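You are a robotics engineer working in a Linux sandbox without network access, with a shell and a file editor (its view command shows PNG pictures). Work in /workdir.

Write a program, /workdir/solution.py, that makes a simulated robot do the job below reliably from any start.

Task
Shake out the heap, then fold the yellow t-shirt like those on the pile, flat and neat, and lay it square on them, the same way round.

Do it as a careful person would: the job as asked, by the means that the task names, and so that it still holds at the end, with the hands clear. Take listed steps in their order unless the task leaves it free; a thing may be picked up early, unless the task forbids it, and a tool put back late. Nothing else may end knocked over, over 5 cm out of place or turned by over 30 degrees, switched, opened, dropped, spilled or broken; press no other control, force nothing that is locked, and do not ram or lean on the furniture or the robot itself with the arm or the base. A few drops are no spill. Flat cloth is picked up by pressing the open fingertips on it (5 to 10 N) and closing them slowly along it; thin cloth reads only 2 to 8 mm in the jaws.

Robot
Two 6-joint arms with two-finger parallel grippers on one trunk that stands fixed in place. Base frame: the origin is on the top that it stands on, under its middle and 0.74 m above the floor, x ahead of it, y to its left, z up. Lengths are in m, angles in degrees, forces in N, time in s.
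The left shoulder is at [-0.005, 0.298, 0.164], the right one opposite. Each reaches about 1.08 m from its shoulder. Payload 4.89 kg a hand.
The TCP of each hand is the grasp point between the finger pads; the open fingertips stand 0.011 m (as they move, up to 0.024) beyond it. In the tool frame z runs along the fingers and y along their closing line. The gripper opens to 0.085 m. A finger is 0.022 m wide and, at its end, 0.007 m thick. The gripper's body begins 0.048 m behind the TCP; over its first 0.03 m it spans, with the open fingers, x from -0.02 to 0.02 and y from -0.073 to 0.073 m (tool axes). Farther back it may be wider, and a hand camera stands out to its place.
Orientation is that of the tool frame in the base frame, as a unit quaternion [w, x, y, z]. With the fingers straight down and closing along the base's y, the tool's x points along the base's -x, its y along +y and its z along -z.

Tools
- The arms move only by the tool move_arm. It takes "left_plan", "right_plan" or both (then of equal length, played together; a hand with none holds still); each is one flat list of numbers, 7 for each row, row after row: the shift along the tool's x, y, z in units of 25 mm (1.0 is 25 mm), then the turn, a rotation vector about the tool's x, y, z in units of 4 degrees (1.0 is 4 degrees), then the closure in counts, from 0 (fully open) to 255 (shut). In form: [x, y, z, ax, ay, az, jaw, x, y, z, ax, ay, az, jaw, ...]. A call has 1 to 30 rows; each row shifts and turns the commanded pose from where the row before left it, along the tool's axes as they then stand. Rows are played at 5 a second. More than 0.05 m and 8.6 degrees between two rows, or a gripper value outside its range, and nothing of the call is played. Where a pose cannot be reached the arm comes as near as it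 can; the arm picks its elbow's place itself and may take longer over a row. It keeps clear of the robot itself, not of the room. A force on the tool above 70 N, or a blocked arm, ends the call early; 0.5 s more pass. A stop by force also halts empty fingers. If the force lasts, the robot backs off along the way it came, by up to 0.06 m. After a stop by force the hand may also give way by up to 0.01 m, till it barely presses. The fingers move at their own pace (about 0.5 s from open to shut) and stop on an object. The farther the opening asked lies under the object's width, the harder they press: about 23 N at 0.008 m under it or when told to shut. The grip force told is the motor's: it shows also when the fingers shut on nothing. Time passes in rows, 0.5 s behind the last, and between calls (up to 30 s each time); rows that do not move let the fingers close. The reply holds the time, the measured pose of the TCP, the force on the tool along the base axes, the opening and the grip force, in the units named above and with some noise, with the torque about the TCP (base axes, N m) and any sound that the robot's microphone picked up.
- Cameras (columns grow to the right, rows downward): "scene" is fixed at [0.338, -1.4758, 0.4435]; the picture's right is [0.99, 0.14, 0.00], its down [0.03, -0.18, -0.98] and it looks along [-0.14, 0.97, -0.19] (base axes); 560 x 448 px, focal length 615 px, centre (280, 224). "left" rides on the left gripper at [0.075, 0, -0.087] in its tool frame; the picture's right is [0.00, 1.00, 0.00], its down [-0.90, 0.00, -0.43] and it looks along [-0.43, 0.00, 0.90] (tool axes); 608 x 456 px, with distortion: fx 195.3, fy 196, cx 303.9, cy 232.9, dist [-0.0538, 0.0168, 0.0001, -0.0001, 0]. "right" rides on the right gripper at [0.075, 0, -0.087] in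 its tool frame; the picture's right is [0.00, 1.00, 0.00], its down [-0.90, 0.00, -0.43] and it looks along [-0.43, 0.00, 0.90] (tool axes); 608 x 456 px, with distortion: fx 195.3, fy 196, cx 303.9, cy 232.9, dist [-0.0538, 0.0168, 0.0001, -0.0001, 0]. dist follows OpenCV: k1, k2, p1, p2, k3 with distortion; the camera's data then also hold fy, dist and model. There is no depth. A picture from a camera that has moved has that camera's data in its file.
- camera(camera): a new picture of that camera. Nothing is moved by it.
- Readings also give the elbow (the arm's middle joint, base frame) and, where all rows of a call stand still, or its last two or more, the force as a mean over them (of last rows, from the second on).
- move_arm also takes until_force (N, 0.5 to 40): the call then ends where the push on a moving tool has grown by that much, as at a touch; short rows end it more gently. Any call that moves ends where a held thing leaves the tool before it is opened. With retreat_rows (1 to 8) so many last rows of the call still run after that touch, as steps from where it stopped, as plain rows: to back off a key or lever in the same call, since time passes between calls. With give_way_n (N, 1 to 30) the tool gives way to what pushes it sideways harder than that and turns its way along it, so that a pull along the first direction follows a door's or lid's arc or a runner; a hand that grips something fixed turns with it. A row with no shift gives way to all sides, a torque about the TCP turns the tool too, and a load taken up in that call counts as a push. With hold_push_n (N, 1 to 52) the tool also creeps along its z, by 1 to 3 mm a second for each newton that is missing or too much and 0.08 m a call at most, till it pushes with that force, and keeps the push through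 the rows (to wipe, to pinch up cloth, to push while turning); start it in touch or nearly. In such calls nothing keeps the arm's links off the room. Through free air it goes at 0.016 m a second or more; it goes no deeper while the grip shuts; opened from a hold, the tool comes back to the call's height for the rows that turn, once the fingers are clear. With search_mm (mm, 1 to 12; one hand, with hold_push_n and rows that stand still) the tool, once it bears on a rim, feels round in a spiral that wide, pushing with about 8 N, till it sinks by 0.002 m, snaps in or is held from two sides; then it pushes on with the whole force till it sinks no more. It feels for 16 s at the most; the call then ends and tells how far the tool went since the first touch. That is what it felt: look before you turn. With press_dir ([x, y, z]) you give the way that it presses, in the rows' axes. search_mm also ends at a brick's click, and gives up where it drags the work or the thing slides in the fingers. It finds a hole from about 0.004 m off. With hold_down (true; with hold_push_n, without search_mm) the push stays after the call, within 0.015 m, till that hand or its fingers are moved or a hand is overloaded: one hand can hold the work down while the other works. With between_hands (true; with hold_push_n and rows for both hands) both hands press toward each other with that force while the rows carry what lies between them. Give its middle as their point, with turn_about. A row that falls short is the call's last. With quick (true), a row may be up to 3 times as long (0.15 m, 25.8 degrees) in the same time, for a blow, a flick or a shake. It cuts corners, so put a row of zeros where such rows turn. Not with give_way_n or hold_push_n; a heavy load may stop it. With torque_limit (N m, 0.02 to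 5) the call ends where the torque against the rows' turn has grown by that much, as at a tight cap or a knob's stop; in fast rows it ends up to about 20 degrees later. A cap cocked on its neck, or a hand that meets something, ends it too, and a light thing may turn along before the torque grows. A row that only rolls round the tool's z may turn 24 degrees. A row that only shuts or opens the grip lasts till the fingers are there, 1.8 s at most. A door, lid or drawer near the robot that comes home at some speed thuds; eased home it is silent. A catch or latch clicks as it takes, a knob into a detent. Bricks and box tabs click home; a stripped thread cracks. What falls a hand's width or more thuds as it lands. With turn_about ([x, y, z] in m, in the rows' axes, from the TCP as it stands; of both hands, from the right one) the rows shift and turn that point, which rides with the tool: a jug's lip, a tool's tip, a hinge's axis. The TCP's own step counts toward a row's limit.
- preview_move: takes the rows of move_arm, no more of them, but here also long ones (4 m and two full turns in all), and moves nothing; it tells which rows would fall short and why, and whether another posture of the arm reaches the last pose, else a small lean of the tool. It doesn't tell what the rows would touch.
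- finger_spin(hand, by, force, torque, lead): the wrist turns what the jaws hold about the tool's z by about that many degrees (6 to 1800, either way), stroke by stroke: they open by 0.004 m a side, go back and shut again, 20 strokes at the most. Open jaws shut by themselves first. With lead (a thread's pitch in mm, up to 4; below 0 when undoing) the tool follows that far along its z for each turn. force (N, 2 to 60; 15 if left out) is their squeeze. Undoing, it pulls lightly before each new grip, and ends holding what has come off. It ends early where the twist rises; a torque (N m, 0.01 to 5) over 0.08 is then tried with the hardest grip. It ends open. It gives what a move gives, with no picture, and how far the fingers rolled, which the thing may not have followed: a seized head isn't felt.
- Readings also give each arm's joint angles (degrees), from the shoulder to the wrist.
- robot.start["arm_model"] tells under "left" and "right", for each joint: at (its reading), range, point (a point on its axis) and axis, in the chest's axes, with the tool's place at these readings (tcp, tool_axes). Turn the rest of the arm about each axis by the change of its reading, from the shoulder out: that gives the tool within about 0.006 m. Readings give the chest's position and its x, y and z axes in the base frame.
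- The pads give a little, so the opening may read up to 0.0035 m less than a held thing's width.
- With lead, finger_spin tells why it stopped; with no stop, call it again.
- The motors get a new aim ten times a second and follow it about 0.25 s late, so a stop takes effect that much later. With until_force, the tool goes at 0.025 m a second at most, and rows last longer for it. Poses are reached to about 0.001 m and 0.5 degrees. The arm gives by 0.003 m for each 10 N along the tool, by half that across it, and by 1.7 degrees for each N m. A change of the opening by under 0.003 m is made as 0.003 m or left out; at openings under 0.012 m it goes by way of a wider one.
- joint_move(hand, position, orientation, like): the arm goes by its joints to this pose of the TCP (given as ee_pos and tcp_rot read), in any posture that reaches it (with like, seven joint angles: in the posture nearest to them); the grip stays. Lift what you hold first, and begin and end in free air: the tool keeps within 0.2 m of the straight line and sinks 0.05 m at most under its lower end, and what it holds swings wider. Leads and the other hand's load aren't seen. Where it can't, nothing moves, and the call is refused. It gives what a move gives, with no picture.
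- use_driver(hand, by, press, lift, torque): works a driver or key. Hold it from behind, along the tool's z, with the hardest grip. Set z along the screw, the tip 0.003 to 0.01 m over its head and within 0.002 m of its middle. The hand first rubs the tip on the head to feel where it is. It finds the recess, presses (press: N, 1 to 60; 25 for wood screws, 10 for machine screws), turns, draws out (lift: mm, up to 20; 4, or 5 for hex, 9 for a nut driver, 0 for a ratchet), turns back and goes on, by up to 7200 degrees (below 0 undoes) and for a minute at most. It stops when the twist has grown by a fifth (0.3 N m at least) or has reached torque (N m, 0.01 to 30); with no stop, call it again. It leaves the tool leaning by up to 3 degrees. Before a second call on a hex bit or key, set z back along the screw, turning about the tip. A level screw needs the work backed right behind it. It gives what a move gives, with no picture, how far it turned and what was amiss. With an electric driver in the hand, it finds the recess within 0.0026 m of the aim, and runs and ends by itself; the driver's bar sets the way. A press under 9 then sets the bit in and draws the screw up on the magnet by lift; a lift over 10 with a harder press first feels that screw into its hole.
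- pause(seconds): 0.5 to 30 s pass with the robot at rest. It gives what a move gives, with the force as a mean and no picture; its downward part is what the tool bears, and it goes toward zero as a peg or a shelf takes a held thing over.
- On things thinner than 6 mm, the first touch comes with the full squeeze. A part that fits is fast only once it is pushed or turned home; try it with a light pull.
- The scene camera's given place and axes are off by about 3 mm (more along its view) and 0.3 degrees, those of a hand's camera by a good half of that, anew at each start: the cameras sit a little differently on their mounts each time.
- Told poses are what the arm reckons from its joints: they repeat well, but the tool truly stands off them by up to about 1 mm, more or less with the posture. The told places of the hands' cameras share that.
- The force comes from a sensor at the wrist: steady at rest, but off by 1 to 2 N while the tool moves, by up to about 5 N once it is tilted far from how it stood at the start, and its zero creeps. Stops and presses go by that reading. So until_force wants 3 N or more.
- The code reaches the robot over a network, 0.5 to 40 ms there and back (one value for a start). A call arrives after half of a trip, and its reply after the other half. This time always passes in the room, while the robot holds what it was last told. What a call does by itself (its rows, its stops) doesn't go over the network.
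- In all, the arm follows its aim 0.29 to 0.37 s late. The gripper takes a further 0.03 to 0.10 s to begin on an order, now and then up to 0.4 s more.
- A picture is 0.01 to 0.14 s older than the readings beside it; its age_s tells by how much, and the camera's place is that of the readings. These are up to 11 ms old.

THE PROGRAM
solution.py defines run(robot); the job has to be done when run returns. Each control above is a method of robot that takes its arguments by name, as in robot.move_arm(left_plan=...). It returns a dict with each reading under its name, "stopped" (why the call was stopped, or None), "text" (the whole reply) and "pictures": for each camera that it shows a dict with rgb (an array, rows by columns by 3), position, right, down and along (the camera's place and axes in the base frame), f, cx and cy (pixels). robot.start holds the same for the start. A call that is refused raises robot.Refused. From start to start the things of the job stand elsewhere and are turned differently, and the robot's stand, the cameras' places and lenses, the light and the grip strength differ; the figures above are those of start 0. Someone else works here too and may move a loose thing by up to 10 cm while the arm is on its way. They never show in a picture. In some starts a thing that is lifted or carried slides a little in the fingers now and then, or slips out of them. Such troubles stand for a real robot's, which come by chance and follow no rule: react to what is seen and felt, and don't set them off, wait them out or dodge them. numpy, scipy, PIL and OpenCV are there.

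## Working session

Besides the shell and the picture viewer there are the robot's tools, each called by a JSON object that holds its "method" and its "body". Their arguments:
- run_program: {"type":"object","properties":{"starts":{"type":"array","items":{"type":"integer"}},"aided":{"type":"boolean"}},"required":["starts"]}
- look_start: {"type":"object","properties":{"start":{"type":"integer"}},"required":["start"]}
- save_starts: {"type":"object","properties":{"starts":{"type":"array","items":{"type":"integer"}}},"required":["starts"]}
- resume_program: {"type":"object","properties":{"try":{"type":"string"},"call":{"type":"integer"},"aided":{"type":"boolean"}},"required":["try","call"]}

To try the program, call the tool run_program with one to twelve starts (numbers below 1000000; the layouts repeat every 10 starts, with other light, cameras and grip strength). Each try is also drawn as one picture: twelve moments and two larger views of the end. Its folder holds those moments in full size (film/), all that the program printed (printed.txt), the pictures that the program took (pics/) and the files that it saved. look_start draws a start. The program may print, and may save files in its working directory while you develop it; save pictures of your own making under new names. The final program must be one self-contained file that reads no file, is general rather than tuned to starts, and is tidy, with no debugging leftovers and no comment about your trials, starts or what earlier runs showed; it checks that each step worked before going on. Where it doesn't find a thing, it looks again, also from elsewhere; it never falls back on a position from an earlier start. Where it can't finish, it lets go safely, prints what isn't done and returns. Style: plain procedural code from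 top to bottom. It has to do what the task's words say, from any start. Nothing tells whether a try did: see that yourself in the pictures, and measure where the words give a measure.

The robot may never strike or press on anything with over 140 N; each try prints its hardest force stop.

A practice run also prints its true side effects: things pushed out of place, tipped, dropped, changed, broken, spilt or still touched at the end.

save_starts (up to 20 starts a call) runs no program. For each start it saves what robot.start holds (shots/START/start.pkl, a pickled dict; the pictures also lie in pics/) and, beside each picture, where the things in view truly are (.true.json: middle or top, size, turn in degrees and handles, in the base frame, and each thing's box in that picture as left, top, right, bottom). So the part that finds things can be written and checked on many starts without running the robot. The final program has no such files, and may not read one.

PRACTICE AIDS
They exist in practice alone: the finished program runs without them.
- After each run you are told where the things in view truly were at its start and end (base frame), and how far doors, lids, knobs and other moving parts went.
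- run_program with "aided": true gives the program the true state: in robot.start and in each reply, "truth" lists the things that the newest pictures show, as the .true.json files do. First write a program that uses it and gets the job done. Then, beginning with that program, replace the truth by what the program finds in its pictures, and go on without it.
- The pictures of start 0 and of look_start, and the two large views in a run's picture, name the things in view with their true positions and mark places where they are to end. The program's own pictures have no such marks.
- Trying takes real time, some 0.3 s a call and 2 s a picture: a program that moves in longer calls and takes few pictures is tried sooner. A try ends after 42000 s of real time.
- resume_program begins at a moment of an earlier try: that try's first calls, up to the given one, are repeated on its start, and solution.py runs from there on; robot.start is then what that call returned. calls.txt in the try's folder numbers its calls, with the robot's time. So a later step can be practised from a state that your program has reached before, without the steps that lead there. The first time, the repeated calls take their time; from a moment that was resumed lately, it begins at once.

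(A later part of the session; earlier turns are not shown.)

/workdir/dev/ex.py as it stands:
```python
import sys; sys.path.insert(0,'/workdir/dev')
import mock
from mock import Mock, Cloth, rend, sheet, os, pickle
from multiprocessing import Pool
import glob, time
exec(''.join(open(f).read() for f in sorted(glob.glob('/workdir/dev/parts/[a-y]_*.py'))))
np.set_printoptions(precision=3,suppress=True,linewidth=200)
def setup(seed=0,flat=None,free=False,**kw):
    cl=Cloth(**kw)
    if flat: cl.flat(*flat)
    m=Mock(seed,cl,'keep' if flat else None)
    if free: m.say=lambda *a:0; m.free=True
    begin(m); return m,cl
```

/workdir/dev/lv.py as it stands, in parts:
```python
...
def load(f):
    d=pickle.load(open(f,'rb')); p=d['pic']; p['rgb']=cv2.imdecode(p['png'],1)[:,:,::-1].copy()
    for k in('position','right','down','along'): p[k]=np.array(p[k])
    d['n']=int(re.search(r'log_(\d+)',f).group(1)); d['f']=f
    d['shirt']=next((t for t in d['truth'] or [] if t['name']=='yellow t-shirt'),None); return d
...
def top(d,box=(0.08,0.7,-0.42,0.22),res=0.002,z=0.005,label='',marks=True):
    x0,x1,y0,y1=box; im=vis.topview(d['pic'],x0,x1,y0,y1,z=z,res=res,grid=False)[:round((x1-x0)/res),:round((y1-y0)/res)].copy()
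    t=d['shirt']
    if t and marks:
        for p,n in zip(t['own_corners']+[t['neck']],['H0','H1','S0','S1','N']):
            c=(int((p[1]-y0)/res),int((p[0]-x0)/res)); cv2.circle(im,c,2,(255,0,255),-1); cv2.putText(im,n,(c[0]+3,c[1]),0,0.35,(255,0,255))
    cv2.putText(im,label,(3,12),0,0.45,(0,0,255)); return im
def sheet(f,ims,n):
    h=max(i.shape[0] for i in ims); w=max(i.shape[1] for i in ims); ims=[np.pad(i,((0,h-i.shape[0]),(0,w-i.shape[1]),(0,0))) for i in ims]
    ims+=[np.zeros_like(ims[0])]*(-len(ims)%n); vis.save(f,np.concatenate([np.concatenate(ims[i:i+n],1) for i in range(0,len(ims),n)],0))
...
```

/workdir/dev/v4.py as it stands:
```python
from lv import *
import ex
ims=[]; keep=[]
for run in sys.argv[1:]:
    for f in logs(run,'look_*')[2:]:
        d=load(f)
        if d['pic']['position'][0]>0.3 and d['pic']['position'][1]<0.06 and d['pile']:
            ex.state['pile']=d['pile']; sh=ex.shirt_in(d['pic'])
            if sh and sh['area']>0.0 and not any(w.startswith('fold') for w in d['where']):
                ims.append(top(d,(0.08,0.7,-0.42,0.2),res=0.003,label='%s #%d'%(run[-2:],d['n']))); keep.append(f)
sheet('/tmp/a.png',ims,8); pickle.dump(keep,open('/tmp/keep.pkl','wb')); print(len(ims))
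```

```bash
cd /workdir/runs; for s in 48 49 50 51 52 53; do echo "=== $s"; grep -E '>>|fit|flat|hem |TROUBLE|CHECK|packet|strip|on pile|LENIENT| end' 012_start$s/trace.txt | grep -v truth | grep -v ' F \[' | grep -v 'area 0.02' | uniq -f3 | cut -c1-200; done; cd ../dev; python v4.py 012_start42 012_start43 012_start44 012_start45
```

```text
=== 48
   4.8    25 #4      hem None
   4.8    25 #4   >> draw_out
  37.2  1093 #28  >> draw_out
  58.8  1747 #47  >> spread_between_ends [0.412, 0.072]
  74.5  2666 #64  lay_down TROUBLE the shirt slipped out of the left hand
  74.5  2666 #64  spread_between_ends TROUBLE the shirt slipped out of the left hand
  88.3  2997 #77     fit [ 0.548  0.015 57.31 ] 74.8 mm red 0 area 0.0614
  88.3  2999 #77     fit [ 0.539  0.052 91.395 -0.303 -0.   ] 18.2 mm red 0 area 0.0614
  88.3  2999 #77     hem None
  88.3  2999 #77  >> draw_out
 133.9  4221 #118 >> spread_between_ends [0.402, -0.072]
 161.6  5020 #149    fit [  0.319  -0.203 211.768] 49.7 mm red 0 area 0.0864
 161.6  5022 #149    fit [  0.42    0.055 128.077  48.44    0.191] 5.9 mm red 0 area 0.0864
 161.6  5022 #149    hem None
 161.6  5022 #149 >> lay_sideways [0.42, 0.055, 128.077, 48.44, 0.191] -1.0
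 192.7  5764 #179    fit [  0.356   0.094 100.777] 22.0 mm red 0 area 0.1178
 192.7  5764 #179    flat False
 192.7  5764 #179    hem [  0.347   0.121 100.999]
 192.7  5764 #179 >> lay_by_hem [0.347, 0.121, 100.999] 0.0
 226.6  6519 #213    fit [ 0.389  0.125 97.514] 5.4 mm red 0 area 0.1443
 226.6  6519 #213    flat True
 226.6  6519 #213 >> fold_over [[0.181, -0.002], [0.323, -0.302]] [[0.421, 0.03], [0.362, -0.297]] 40.0
 243.1  6873 #231 >> fold_over [[0.6, 0.017], [0.565, -0.271]] [[0.393, -0.015], [0.514, -0.279]] 40.0
 264.0  7374 #249 CHECK FAILED the second side did not fold over cleanly
 264.0  7374 #249    strip {'heading': 103.289, 'back': [0.455, -0.307], 'length': 0.432, 'width': 0.202, 'centre': [0.405, -0.097], 'ragged': 0.014, 'fill': 0.974}
 264.0  7374 #249 >> fold_over [[0.285, 0.06], [0.443, 0.097]] [[0.374, -0.315], [0.532, -0.278]] 32.0
 292.2  8139 #273 LENIENT PACKET {'heading': -77.093, 'back': [0.416, -0.102], 'length': 0.241, 'width': 0.211, 'centre': [0.443, -0.219], 'ragged': 0.003, 'fill': 0.938}
 292.2  8139 #273    packet {'heading': -77.093, 'back': [0.416, -0.102], 'length': 0.241, 'width': 0.211, 'centre': [0.443, -0.219], 'ragged': 0.003, 'fill': 0.938} True
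 294.5  8148 #275 >> draw_onto_pile
 326.2  9291 #300    on pile ({'heading': -20.238, 'back': [0.017, 0.247], 'length': 0.241, 'width': 0.211, 'centre': [0.129, 0.205], 'ragged': 0.003, 'fill': 0.938}, 'overhang 0.036')
 326.2  9291 #300 >> draw_onto_pile
 326.2  9300 #300 take TROUBLE the hands cannot get there
 358.0 10253 #321    on pile ({'heading': -44.581, 'back': [0.035, 0.263], 'length': 0.241, 'width': 0.211, 'centre': [0.121, 0.179], 'ragged': 0.003, 'fill': 0.938}, 'overhang 0.076')
 358.0 10257 #323 end
=== 49
   4.6    22 #4      hem None
   4.6    22 #4   >> draw_out
  31.1   792 #25  >> spread_between_ends [0.404, -0.046]
  53.5  1615 #56     fit [  0.67   -0.131 346.086] 31.4 mm red 0 area 0.1108
  53.5  1616 #56     fit [  0.692  -0.143 -15.328 -93.061  -0.107] 3.8 mm red 0 area 0.1108
  53.5  1616 #56     hem [  0.691  -0.144 344.611]
  53.5  1616 #56  >> lay_by_hem [0.691, -0.144, 344.611] 0.0
  89.4  2747 #82     fit [  0.37    0.115 101.265] 6.7 mm red 0 area 0.1430
  89.4  2747 #82     flat False
  89.4  2747 #82     hem [  0.369   0.111 101.598]
  89.4  2747 #82  >> lay_sideways [0.37, 0.115, 101.265] 1.0
 118.3  3441 #104    fit [  0.358   0.093 103.363] 14.9 mm red 0 area 0.1303
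 118.3  3441 #104    flat False
 118.3  3441 #104    hem [  0.36    0.104 101.96 ]
 118.3  3441 #104 >> lay_by_hem [0.36, 0.104, 101.96] 0.0
 148.9  4200 #130    fit [  0.356   0.12  103.09 ] 6.2 mm red 0 area 0.1474
 148.9  4200 #130    flat False
 148.9  4200 #130    hem [  0.363   0.11  102.531]
 148.9  4200 #130 >> lay_sideways [0.356, 0.12, 103.09] 1.0
 176.0  4792 #152    fit [  0.356   0.092 101.861] 4.6 mm red 0 area 0.1438
 176.0  4792 #152    flat False
 176.0  4792 #152    hem [  0.351   0.093 102.427]
 176.0  4792 #152 >> lay_by_hem [0.351, 0.093, 102.427] 0.0
 202.4  5384 #178    fit [  0.354   0.122 102.62 ] 5.4 mm red 0 area 0.1505
 202.4  5384 #178    flat False
 202.4  5385 #178    hem [  0.355   0.111 102.784]
 202.4  5385 #178 >> lay_sideways [0.354, 0.122, 102.62] 1.0
 234.2  6125 #200    fit [  0.354   0.094 103.643] 4.4 mm red 0 area 0.1494
 234.2  6125 #200    flat False
 234.2  6125 #200    hem [  0.351   0.089 103.951]
 234.2  6125 #200 >> draw_out
 257.3  6665 #219 >> spread_between_ends [0.432, -0.05]
 286.6  7690 #250    fit [  0.459  -0.313 272.142] 37.9 mm red 0 area 0.0994
 286.6  7692 #250    fit [  0.722  -0.082 361.441 -85.957  -0.132] 5.4 mm red 0 area 0.0994
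 286.6  7692 #250    hem [ 0.72  -0.069  2.878]
 286.6  7692 #250 >> lay_by_hem [0.72, -0.069, 2.878] 0.0
 323.3  8355 #276    fit [ 0.389  0.117 99.099] 8.3 mm red 878 area 0.1431
 323.3  8355 #276    hem [ 0.385  0.112 99.606]
 323.3  8355 #276 >> lay_by_hem [0.385, 0.112, 99.606] 1.0
 356.9  9179 #302    fit [  0.366   0.111 101.466] 10.0 mm red 0 area 0.1392
 356.9  9179 #302    flat False
 356.9  9179 #302    hem [  0.371   0.107 101.28 ]
 356.9  9179 #302 >> lay_sideways [0.366, 0.111, 101.466] 1.0
 384.6 10128 #324    fit [ 0.394  0.12  96.288] 6.9 mm red 0 area 0.1443
 384.6 10128 #324    flat False
 384.6 10128 #324    hem [ 0.399  0.116 95.915]
 384.6 10128 #324 >> lay_by_hem [0.399, 0.116, 95.915] 0.0
 415.6 10813 #350    fit [  0.353   0.117 102.414] 11.0 mm red 0 area 0.1423
 415.6 10813 #350    flat False
 415.6 10813 #350    hem [  0.357   0.113 102.644]
 415.6 10817 #352 end
=== 50
   4.6    36 #4      hem None
   4.6    36 #4   >> draw_out
  32.1   800 #28  >> draw_out
  69.0  1964 #69  >> spread_between_ends [0.418, -0.03]
  92.5  3128 #100    fit [  0.66   -0.119 349.012] 31.5 mm red 0 area 0.1105
  92.5  3130 #100    fit [  0.678  -0.123 -11.113 -89.57   -0.105] 3.0 mm red 0 area 0.1105
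  92.5  3130 #100    hem [  0.676  -0.127 348.116]
  92.5  3130 #100 >> lay_by_hem [0.676, -0.127, 348.116] 0.0
 133.2  4064 #126    fit [  0.363   0.118 101.997] 9.1 mm red 0 area 0.1397
 133.2  4064 #126    flat False
 133.2  4065 #126    hem [  0.373   0.12  101.201]
 133.2  4065 #126 >> lay_sideways [0.363, 0.118, 101.997] 1.0
 162.5  4839 #156    fit [ 0.408  0.125 96.574] 4.3 mm red 0 area 0.1411
 162.5  4839 #156    flat True
 162.5  4839 #156 >> fold_over [[0.199, -0.028], [0.325, -0.282]] [[0.445, 0.0], [0.381, -0.276]] 40.0
 188.3  5508 #174 >> fold_over [[0.617, 0.026], [0.553, -0.272]] [[0.4, 0.004], [0.524, -0.275]] 40.0
 188.3  5508 #174 take TROUBLE the hands cannot get there
 188.3  5508 #174 fold_over TROUBLE the hands cannot get there
 190.7  5517 #176    fit [ 0.48   0.127 84.241] 26.9 mm red 0 area 0.1131
 190.7  5517 #176    hem None
 190.7  5517 #176 >> lay_sideways [0.48, 0.127, 84.241] 1.0
 190.7  5519 #176 take TROUBLE the hands cannot get there
 190.7  5519 #176 lay_sideways TROUBLE the hands cannot get there
 190.7  5519 #176 >> draw_out
 232.2  6578 #217 >> spread_between_ends [0.47, -0.09]
 258.6  7399 #248    fit [  0.363   0.069 127.536] 54.3 mm red 0 area 0.0829
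 258.6  7401 #248    fit [  0.368  -0.202 207.587 129.288   0.192] 4.9 mm red 0 area 0.0829
 258.6  7401 #248    hem None
 258.6  7401 #248 >> lay_sideways [0.368, -0.202, 207.587, 129.288, 0.192] 1.0
 295.2  8138 #278    fit [  0.36    0.101 102.635] 7.2 mm red 858 area 0.1373
 295.2  8138 #278    hem [ 0.383  0.116 98.284]
 295.2  8138 #278 >> lay_by_hem [0.383, 0.116, 98.284] 1.0
 334.2  8936 #304    fit [  0.358   0.121 102.836] 11.2 mm red 0 area 0.1389
 334.2  8936 #304    flat False
 334.2  8936 #304    hem [  0.351   0.115 103.511]
 334.2  8936 #304 >> lay_sideways [0.358, 0.121, 102.836] -1.0
 361.7  9860 #326    fit [  0.357   0.091 103.587] 9.3 mm red 866 area 0.1346
 361.7  9860 #326    hem [  0.357   0.094 103.595]
 361.7  9860 #326 >> lay_by_hem [0.357, 0.094, 103.595] 1.0
 398.1 10687 #352    fit [  0.37    0.116 101.213] 19.1 mm red 0 area 0.1320
 398.1 10687 #352    flat False
 398.1 10687 #352    hem [  0.361   0.109 102.453]
 398.1 10687 #352 >> lay_by_hem [0.361, 0.109, 102.453] 0.0
 429.4 11242 #378    fit [  0.373   0.115 100.535] 12.7 mm red 0 area 0.1352
 429.4 11242 #378    flat True
 429.4 11242 #378 >> fold_over [[0.209, -0.006], [0.325, -0.315]] [[0.372, 0.024], [0.375, -0.306]] 40.0
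 453.9 11908 #396 >> fold_over [[0.547, 0.054], [0.559, -0.271]] [[0.367, 0.003], [0.527, -0.28]] 40.0
 474.8 12306 #414    strip {'heading': 106.774, 'back': [0.461, -0.31], 'length': 0.435, 'width': 0.193, 'centre': [0.398, -0.102], 'ragged': 0.009, 'fill': 0.964}
 474.8 12306 #414 >> fold_over [[0.272, 0.05], [0.419, 0.094]] [[0.382, -0.314], [0.529, -0.27]] 32.0
 501.4 12965 #438    packet {'heading': -71.201, 'back': [0.389, -0.108], 'length': 0.221, 'width': 0.195, 'centre': [0.425, -0.213], 'ragged': 0.003, 'fill': 0.938} True
 504.6 12976 #440 >> draw_onto_pile
 540.5 13717 #465    on pile ({'heading': -29.063, 'back': [0.02, 0.238], 'length': 0.221, 'width': 0.195, 'centre': [0.117, 0.185], 'ragged': 0.003, 'fill': 0.938}, 'overhang 0.055')
 540.5 13717 #465 >> draw_onto_pile
 540.5 13723 #465 take TROUBLE the hands cannot get there
 581.1 14391 #494    on pile None
 591.2 14432 #502    fit [ -0.239   0.411 100.234] 70.7 mm red 322 area 0.0149
 591.2 14433 #502    fit [ -0.21    0.552  90.914 -89.694  -0.218] 18.2 mm red 322 area 0.0149
 591.2 14433 #502    hem None
 591.2 14440 #504 end
=== 51
   4.9    43 #4      hem None
   4.9    43 #4   >> draw_out
  37.1   910 #28  >> draw_out
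  58.3  1554 #47  >> spread_between_ends [0.428, 0.05]
  86.7  2843 #78     fit [  0.653  -0.121 348.823] 37.1 mm red 0 area 0.0995
  86.7  2845 #78     fit [  0.708  -0.15  -14.528 -93.024  -0.135] 3.9 mm red 0 area 0.0995
  86.7  2845 #78     hem [  0.708  -0.148 346.032]
  86.7  2845 #78  >> lay_by_hem [0.708, -0.148, 346.032] 0.0
 126.6  3779 #112    fit [  0.358   0.105 102.35 ] 9.2 mm red 0 area 0.1395
 126.6  3779 #112    flat True
 126.6  3779 #112 >> fold_over [[0.191, -0.022], [0.325, -0.322]] [[0.367, 0.017], [0.371, -0.312]] 40.0
 147.3  4370 #130 >> fold_over [[0.561, 0.017], [0.563, -0.268]] [[0.372, -0.035], [0.514, -0.282]] 40.0
 168.1  4962 #148    strip {'heading': 110.323, 'back': [0.467, -0.317], 'length': 0.434, 'width': 0.198, 'centre': [0.391, -0.113], 'ragged': 0.006, 'fill': 0.964}
 168.1  4962 #148 >> fold_over [[0.254, 0.029], [0.402, 0.084]] [[0.386, -0.326], [0.534, -0.271]] 32.0
 182.7  5414 #160 fold_over TROUBLE the shirt slipped out of the right hand
 182.7  5414 #160 fold_in_half TROUBLE the shirt slipped out of the right hand
 188.7  5535 #168    fit [  0.569  -0.228 322.325] 59.5 mm red 0 area 0.0829
 188.7  5537 #168    fit [  0.559  -0.271 284.942 171.501   0.01 ] 10.4 mm red 0 area 0.0829
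 188.7  5537 #168    hem None
 188.7  5537 #168 >> lay_sideways [0.559, -0.271, 284.942, 171.501, 0.01] -1.0
 188.7  5541 #168 travel TROUBLE there is no clear way for the arms
 188.7  5541 #168 take TROUBLE there is no clear way for the arms
 188.7  5541 #168 lay_sideways TROUBLE there is no clear way for the arms
 196.4  5562 #170    fit [  0.567  -0.23  321.909] 59.3 mm red 0 area 0.0832
 196.4  5564 #170    fit [  0.556  -0.273 284.034 170.633   0.014] 10.3 mm red 0 area 0.0832
 196.4  5564 #170    hem None
 196.4  5564 #170 >> lay_sideways [0.556, -0.273, 284.034, 170.633, 0.014] -1.0
 196.4  5568 #170 travel TROUBLE there is no clear way for the arms
 196.4  5568 #170 take TROUBLE there is no clear way for the arms
 196.4  5568 #170 lay_sideways TROUBLE there is no clear way for the arms
 203.1  5587 #172    fit [  0.336  -0.315 259.439] 59.4 mm red 0 area 0.0831
 203.1  5589 #172    fit [  0.556  -0.272 284.17  170.62    0.014] 10.3 mm red 0 area 0.0831
 203.1  5589 #172    hem None
 203.1  5589 #172 >> lay_sideways [0.556, -0.272, 284.17, 170.62, 0.014] -1.0
 203.1  5593 #172 travel TROUBLE there is no clear way for the arms
 203.1  5593 #172 take TROUBLE there is no clear way for the arms
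 203.1  5593 #172 lay_sideways TROUBLE there is no clear way for the arms
 209.8  5617 #174    fit [  0.567  -0.229 321.964] 59.4 mm red 0 area 0.0830
 209.8  5619 #174    fit [  0.556  -0.273 284.225 170.662   0.014] 10.3 mm red 0 area 0.0830
 209.8  5619 #174    hem None
 209.8  5619 #174 >> lay_sideways [0.556, -0.273, 284.225, 170.662, 0.014] -1.0
 209.8  5622 #174 travel TROUBLE there is no clear way for the arms
 209.8  5622 #174 take TROUBLE there is no clear way for the arms
 209.8  5622 #174 lay_sideways TROUBLE there is no clear way for the arms
 216.4  5649 #176    fit [  0.566  -0.231 321.411] 59.2 mm red 0 area 0.0831
 216.4  5651 #176    fit [  0.556  -0.272 284.218 170.597   0.014] 10.3 mm red 0 area 0.0831
 216.4  5651 #176    hem None
 216.4  5651 #176 >> lay_sideways [0.556, -0.272, 284.218, 170.597, 0.014] -1.0
 216.4  5654 #176 travel TROUBLE there is no clear way for the arms
 216.4  5654 #176 take TROUBLE there is no clear way for the arms
 216.4  5654 #176 lay_sideways TROUBLE there is no clear way for the arms
 223.0  5683 #178    fit [  0.336  -0.315 259.393] 59.4 mm red 0 area 0.0832
 223.0  5685 #178    fit [  0.555  -0.273 284.038 170.421   0.015] 10.3 mm red 0 area 0.0832
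 223.0  5685 #178    hem None
 223.0  5685 #178 >> lay_sideways [0.555, -0.273, 284.038, 170.421, 0.015] -1.0
 223.0  5689 #178 travel TROUBLE there is no clear way for the arms
 223.0  5689 #178 take TROUBLE there is no clear way for the arms
 223.0  5689 #178 lay_sideways TROUBLE there is no clear way for the arms
 229.9  5719 #180    fit [  0.566  -0.231 321.36 ] 59.3 mm red 0 area 0.0831
 229.9  5721 #180    fit [  0.555  -0.273 283.96  170.347   0.015] 10.4 mm red 0 area 0.0831
 229.9  5721 #180    hem None
 229.9  5721 #180 >> lay_sideways [0.555, -0.273, 283.96, 170.347, 0.015] -1.0
 229.9  5725 #180 travel TROUBLE there is no clear way for the arms
 229.9  5725 #180 take TROUBLE there is no clear way for the arms
 229.9  5725 #180 lay_sideways TROUBLE there is no clear way for the arms
 237.0  5751 #182    fit [  0.336  -0.316 259.407] 59.5 mm red 0 area 0.0831
 237.0  5753 #182    fit [  0.555  -0.273 284.036 170.399   0.015] 10.3 mm red 0 area 0.0831
 237.0  5753 #182    hem None
 237.0  5753 #182 >> lay_sideways [0.555, -0.273, 284.036, 170.399, 0.015] -1.0
 237.0  5756 #182 travel TROUBLE there is no clear way for the arms
 237.0  5756 #182 take TROUBLE there is no clear way for the arms
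 237.0  5756 #182 lay_sideways TROUBLE there is no clear way for the arms
 244.3  5785 #184    fit [  0.567  -0.23  321.795] 59.3 mm red 0 area 0.0831
 244.3  5787 #184    fit [  0.555  -0.273 284.065 170.392   0.015] 10.3 mm red 0 area 0.0831
 244.3  5787 #184    hem None
 244.3  5787 #184 >> lay_sideways [0.555, -0.273, 284.065, 170.392, 0.015] -1.0
 244.3  5790 #184 travel TROUBLE there is no clear way for the arms
 244.3  5790 #184 take TROUBLE there is no clear way for the arms
 244.3  5790 #184 lay_sideways TROUBLE there is no clear way for the arms
 251.1  5816 #186    fit [  0.569  -0.227 322.455] 59.4 mm red 0 area 0.0831
 251.1  5817 #186    fit [  0.556  -0.272 284.019 170.551   0.014] 10.3 mm red 0 area 0.0831
 251.1  5817 #186    hem None
 251.1  5817 #186 >> lay_sideways [0.556, -0.272, 284.019, 170.551, 0.014] -1.0
 251.1  5821 #186 travel TROUBLE there is no clear way for the arms
 251.1  5821 #186 take TROUBLE there is no clear way for the arms
 251.1  5821 #186 lay_sideways TROUBLE there is no clear way for the arms
 257.6  5844 #188    fit [  0.564  -0.236 320.149] 59.1 mm red 0 area 0.0830
 257.6  5845 #188    fit [  0.556  -0.273 284.049 170.462   0.015] 10.3 mm red 0 area 0.0830
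 257.6  5845 #188    hem None
 257.6  5845 #188 >> lay_sideways [0.556, -0.273, 284.049, 170.462, 0.015] -1.0
 257.6  5848 #188 travel TROUBLE there is no clear way for the arms
 257.6  5848 #188 take TROUBLE there is no clear way for the arms
 257.6  5848 #188 lay_sideways TROUBLE there is no clear way for the arms
 263.6  5871 #190    fit [  0.567  -0.229 321.942] 59.3 mm red 0 area 0.0831
 263.6  5873 #190    fit [  0.555  -0.273 283.858 170.483   0.015] 10.4 mm red 0 area 0.0831
 263.6  5873 #190    hem None
 263.6  5873 #190 >> lay_sideways [0.555, -0.273, 283.858, 170.483, 0.015] -1.0
 263.6  5877 #190 travel TROUBLE there is no clear way for the arms
 263.6  5877 #190 take TROUBLE there is no clear way for the arms
 263.6  5877 #190 lay_sideways TROUBLE there is no clear way for the arms
 270.6  5902 #192    fit [  0.568  -0.23  321.758] 59.3 mm red 0 area 0.0831
 270.6  5904 #192    fit [  0.556  -0.272 284.319 170.568   0.015] 10.2 mm red 0 area 0.0831
 270.6  5904 #192    hem None
 270.6  5904 #192 >> lay_sideways [0.556, -0.272, 284.319, 170.568, 0.015] -1.0
 270.6  5907 #192 travel TROUBLE there is no clear way for the arms
 270.6  5907 #192 take TROUBLE there is no clear way for the arms
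 270.6  5907 #192 lay_sideways TROUBLE there is no clear way for the arms
 277.2  5930 #194    fit [  0.567  -0.23  321.852] 59.2 mm red 0 area 0.0832
 277.2  5931 #194    fit [  0.557  -0.272 284.218 170.661   0.014] 10.4 mm red 0 area 0.0832
 277.2  5932 #194    hem None
 277.2  5932 #194 >> lay_sideways [0.557, -0.272, 284.218, 170.661, 0.014] -1.0
 277.2  5935 #194 travel TROUBLE there is no clear way for the arms
 277.2  5935 #194 take TROUBLE there is no clear way for the arms
 277.2  5935 #194 lay_sideways TROUBLE there is no clear way for the arms
 283.7  5956 #196    fit [  0.567  -0.23  321.78 ] 59.3 mm red 0 area 0.0831
 283.7  5957 #196    fit [  0.554  -0.273 283.844 170.389   0.015] 10.4 mm red 0 area 0.0831
 283.7  5957 #196    hem None
 283.7  5957 #196 >> lay_sideways [0.554, -0.273, 283.844, 170.389, 0.015] -1.0
 283.7  5961 #196 travel TROUBLE there is no clear way for the arms
 283.7  5961 #196 take TROUBLE there is no clear way for the arms
 283.7  5961 #196 lay_sideways TROUBLE there is no clear way for the arms
 283.7  5983 #198 end
=== 52
   5.3    40 #4      hem None
   5.3    40 #4   >> draw_out
  32.9   762 #28  >> draw_out
  49.4  1264 #47  >> spread_between_ends [0.414, 0.052]
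  71.0  1994 #78     fit [ 0.654 -0.126 -9.226] 33.6 mm red 0 area 0.1056
  71.0  1995 #78     fit [  0.685  -0.132 350.46  -89.14   -0.119] 3.7 mm red 0 area 0.1056
  71.0  1995 #78     hem [  0.683  -0.14  349.618]
  71.0  1995 #78  >> lay_by_hem [0.683, -0.14, 349.618] 0.0
 108.3  3109 #112    fit [  0.363   0.12  101.15 ] 6.7 mm red 0 area 0.1414
 108.3  3109 #112    flat False
 108.3  3109 #112    hem [  0.362   0.117 101.633]
 108.3  3109 #112 >> lay_sideways [0.363, 0.12, 101.15] 1.0
 134.9  3750 #134    fit [  0.365   0.106 101.677] 4.9 mm red 0 area 0.1439
 134.9  3750 #134    flat True
 134.9  3750 #134 >> fold_over [[0.187, -0.064], [0.317, -0.312]] [[0.401, -0.02], [0.38, -0.299]] 40.0
 157.4  4320 #152 >> fold_over [[0.604, 0.04], [0.566, -0.274]] [[0.365, -0.007], [0.519, -0.283]] 40.0
 180.3  4857 #170 CHECK FAILED the second side did not fold over cleanly
 181.8  4864 #172    fit [  0.334  -0.317 254.096] 58.1 mm red 0 area 0.0854
 181.8  4866 #172    fit [  0.545  -0.297 277.143 169.185   0.025] 11.1 mm red 0 area 0.0854
 181.8  4867 #172    hem None
 181.8  4867 #172 >> lay_sideways [0.545, -0.297, 277.143, 169.185, 0.025] 1.0
 181.8  4870 #172 take TROUBLE the hands cannot get there
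 181.8  4870 #172 lay_sideways TROUBLE the hands cannot get there
 181.8  4870 #172 >> lay_sideways [0.545, -0.297, 277.143, 169.185, 0.025] -1.0
 181.8  4872 #172 take TROUBLE the hands cannot get there
 181.8  4872 #172 lay_sideways TROUBLE the hands cannot get there
 181.8  4873 #172 >> draw_out
 236.7  6392 #213 >> spread_between_ends [0.446, -0.052]
 264.0  7271 #244    fit [  0.395   0.095 125.218] 56.2 mm red 0 area 0.0798
 264.0  7273 #244    fit [  0.466   0.107 119.097  41.716   0.157] 6.7 mm red 0 area 0.0798
 264.0  7273 #244    hem None
 264.0  7273 #244 >> lay_sideways [0.466, 0.107, 119.097, 41.716, 0.157] -1.0
 296.0  8055 #274    fit [  0.378   0.11  102.158] 9.1 mm red 833 area 0.1327
 296.0  8055 #274    hem [ 0.397  0.126 98.27 ]
 296.0  8055 #274 >> lay_by_hem [0.397, 0.126, 98.27] 1.0
 330.4  8787 #300    fit [ 0.379  0.121 99.616] 3.7 mm red 0 area 0.1427
 330.4  8787 #300    flat True
 330.4  8787 #300 >> fold_over [[0.191, -0.015], [0.328, -0.311]] [[0.405, 0.021], [0.374, -0.303]] 40.0
 352.1  9456 #318 >> fold_over [[0.6, 0.035], [0.562, -0.263]] [[0.376, -0.003], [0.511, -0.272]] 40.0
 375.0 10176 #336    strip {'heading': 103.939, 'back': [0.462, -0.305], 'length': 0.432, 'width': 0.194, 'centre': [0.41, -0.096], 'ragged': 0.006, 'fill': 0.976}
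 375.0 10176 #336 >> fold_over [[0.292, 0.06], [0.442, 0.097]] [[0.384, -0.312], [0.534, -0.275]] 32.0
 400.0 10823 #354    packet {'heading': -76.642, 'back': [0.416, -0.103], 'length': 0.218, 'width': 0.199, 'centre': [0.441, -0.209], 'ragged': 0.006, 'fill': 0.958} True
 403.1 10834 #356 >> draw_onto_pile
 431.3 11433 #381    on pile ({'heading': -6.457, 'back': [-0.032, 0.188], 'length': 0.218, 'width': 0.199, 'centre': [0.076, 0.176], 'ragged': 0.006, 'fill': 0.958}, 'overhang 0.023')
 431.3 11433 #381 >> draw_onto_pile
 468.4 12525 #406    on pile ({'heading': 28.344, 'back': [-0.02, 0.159], 'length': 0.218, 'width': 0.199, 'centre': [0.076, 0.211], 'ragged': 0.006, 'fill': 0.958}, 'overhang 0.091')
 468.4 12529 #408 end
=== 53
   5.0    25 #4      hem None
   5.0    25 #4   >> draw_out
  36.2   865 #28  >> draw_out
  52.9  1353 #47  >> spread_between_ends [0.494, 0.042]
  76.1  2412 #78     fit [  0.421  -0.083 176.123] 62.7 mm red 0 area 0.0550
  76.1  2413 #78     fit [  0.44   -0.186 200.066 124.444   0.161] 24.1 mm red 0 area 0.0550
  76.1  2413 #78     hem None
  76.1  2413 #78  >> draw_out
  99.3  3078 #99  >> spread_between_ends [0.448, -0.064]
 123.3  3926 #130    fit [  0.324  -0.226 212.11 ] 53.6 mm red 0 area 0.0819
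 123.3  3927 #130    fit [  0.384  -0.261 216.723 135.675   0.168] 5.4 mm red 0 area 0.0819
 123.3  3927 #130    hem None
 123.3  3927 #130 >> lay_sideways [0.384, -0.261, 216.723, 135.675, 0.168] 1.0
 158.2  4713 #152    fit [  0.365   0.095 100.607] 28.7 mm red 0 area 0.1141
 158.2  4713 #152    flat False
 158.2  4713 #152    hem [ 0.379  0.116 97.938]
 158.2  4713 #152 >> lay_by_hem [0.379, 0.116, 97.938] 0.0
 198.0  5761 #188    fit [  0.282  -0.118 117.123] 16.9 mm red 0 area 0.1243
 198.0  5761 #188    hem None
 198.0  5761 #188 >> lay_sideways [0.282, -0.118, 117.123] 1.0
 225.3  6381 #210    fit [ 0.393  0.111 97.72 ] 4.8 mm red 0 area 0.1423
 225.3  6381 #210    flat True
 225.3  6381 #210 >> fold_over [[0.187, -0.02], [0.324, -0.306]] [[0.426, 0.013], [0.37, -0.3]] 40.0
 250.9  7000 #228 >> fold_over [[0.59, 0.023], [0.553, -0.283]] [[0.397, -0.005], [0.521, -0.288]] 40.0
 271.9  7498 #246    strip {'heading': 96.262, 'back': [0.44, -0.314], 'length': 0.433, 'width': 0.198, 'centre': [0.417, -0.099], 'ragged': 0.008, 'fill': 0.977}
 271.9  7498 #246 >> fold_over [[0.319, 0.072], [0.475, 0.089]] [[0.361, -0.31], [0.517, -0.293]] 32.0
 296.3  8038 #264 LENIENT PACKET {'heading': -83.395, 'back': [0.415, -0.103], 'length': 0.216, 'width': 0.212, 'centre': [0.427, -0.211], 'ragged': 0.004, 'fill': 0.941}
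 296.3  8038 #264    packet {'heading': -83.395, 'back': [0.415, -0.103], 'length': 0.216, 'width': 0.212, 'centre': [0.427, -0.211], 'ragged': 0.004, 'fill': 0.941} True
 298.8  8047 #266 >> draw_onto_pile
 332.8  9542 #291    on pile ({'heading': -22.405, 'back': [-0.006, 0.239], 'length': 0.216, 'width': 0.212, 'centre': [0.094, 0.198], 'ragged': 0.004, 'fill': 0.941}, 'overhang 0.044')
 332.8  9542 #291 >> draw_onto_pile
 332.8  9549 #291 take TROUBLE the hands cannot get there
 366.1 10779 #312    on pile ({'heading': -76.21, 'back': [-0.001, 0.294], 'length': 0.216, 'width': 0.212, 'centre': [0.024, 0.189], 'ragged': 0.004, 'fill': 0.941}, 'overhang 0.242')
 366.1 10783 #314 end
38
```

View /tmp/a.png

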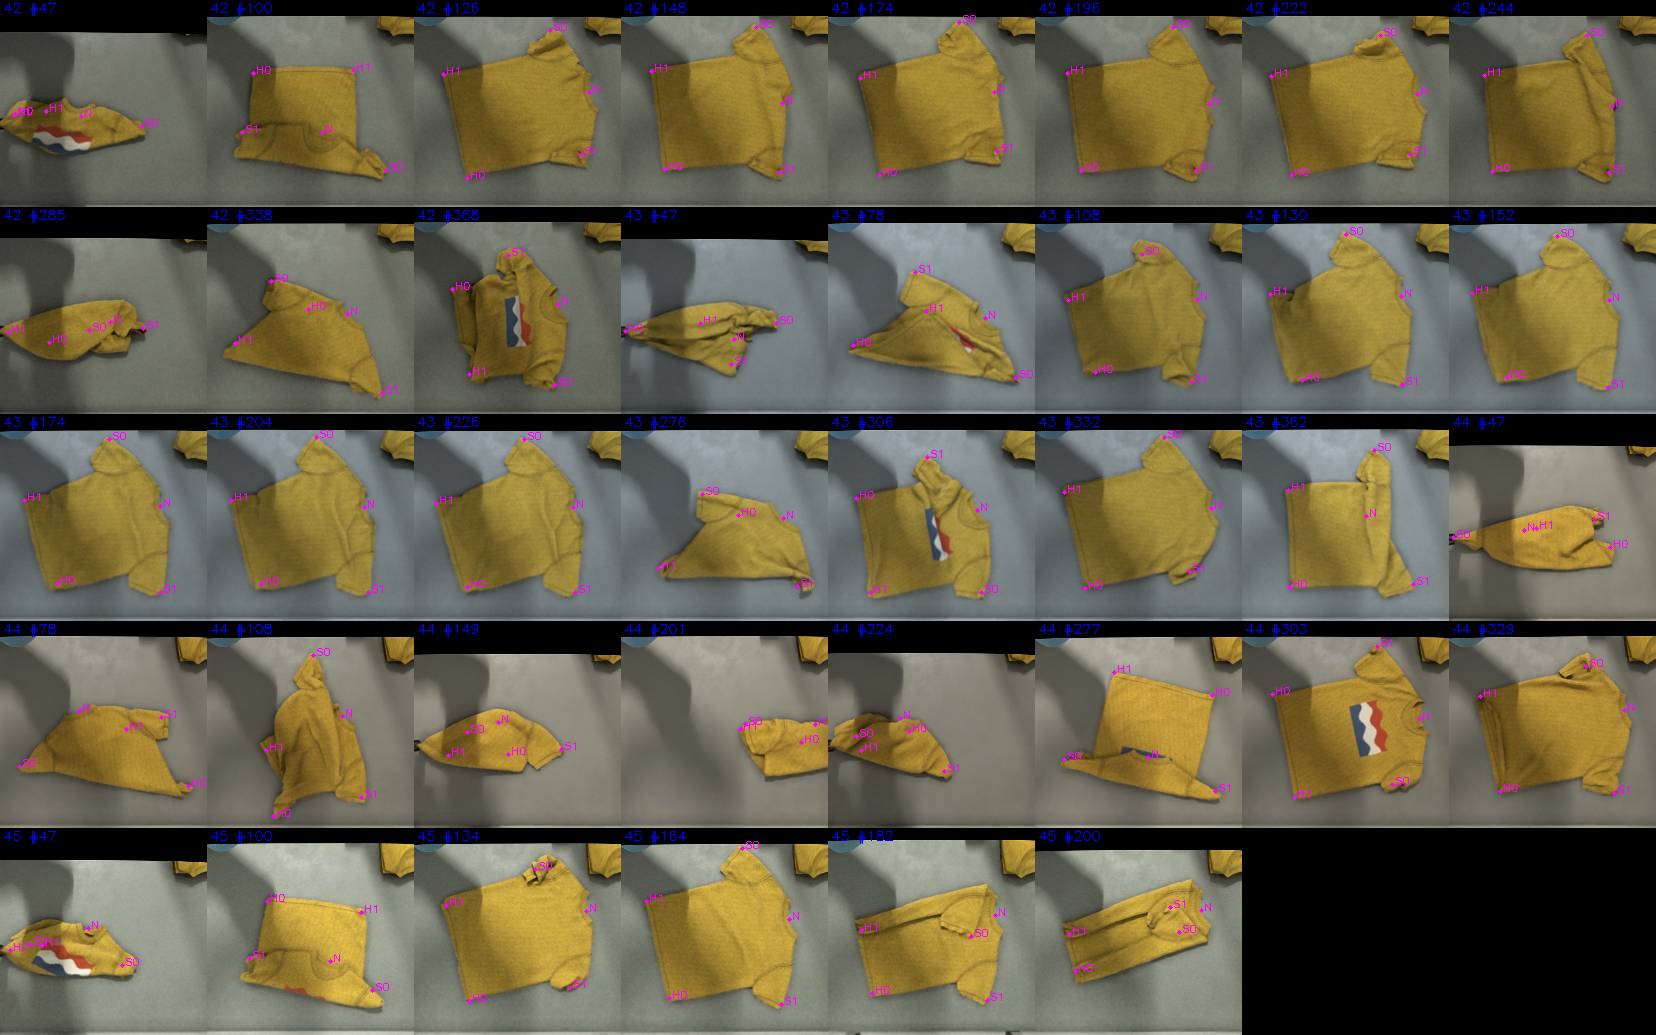

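```bash
cd /workdir/dev; python v4.py 012_start46 012_start47 012_start48 012_start49; cp /tmp/a.png /tmp/a1.png; python v4.py 012_start50 012_start51 012_start52 012_start53; python - <<'E'
from lv import *
import ex
ims=[]
for f in pickle.load(open('/tmp/keep.pkl','rb')):
    d=load(f)
    if 'start51' in f and d['n']>170: continue
    ims.append(top(d,(0.08,0.7,-0.42,0.2),res=0.003,label='%s #%d'%(f.split('/')[-2][-2:],d['n'])))
sheet('/tmp/a.png',ims,8)
E
```

```text
42
57
```

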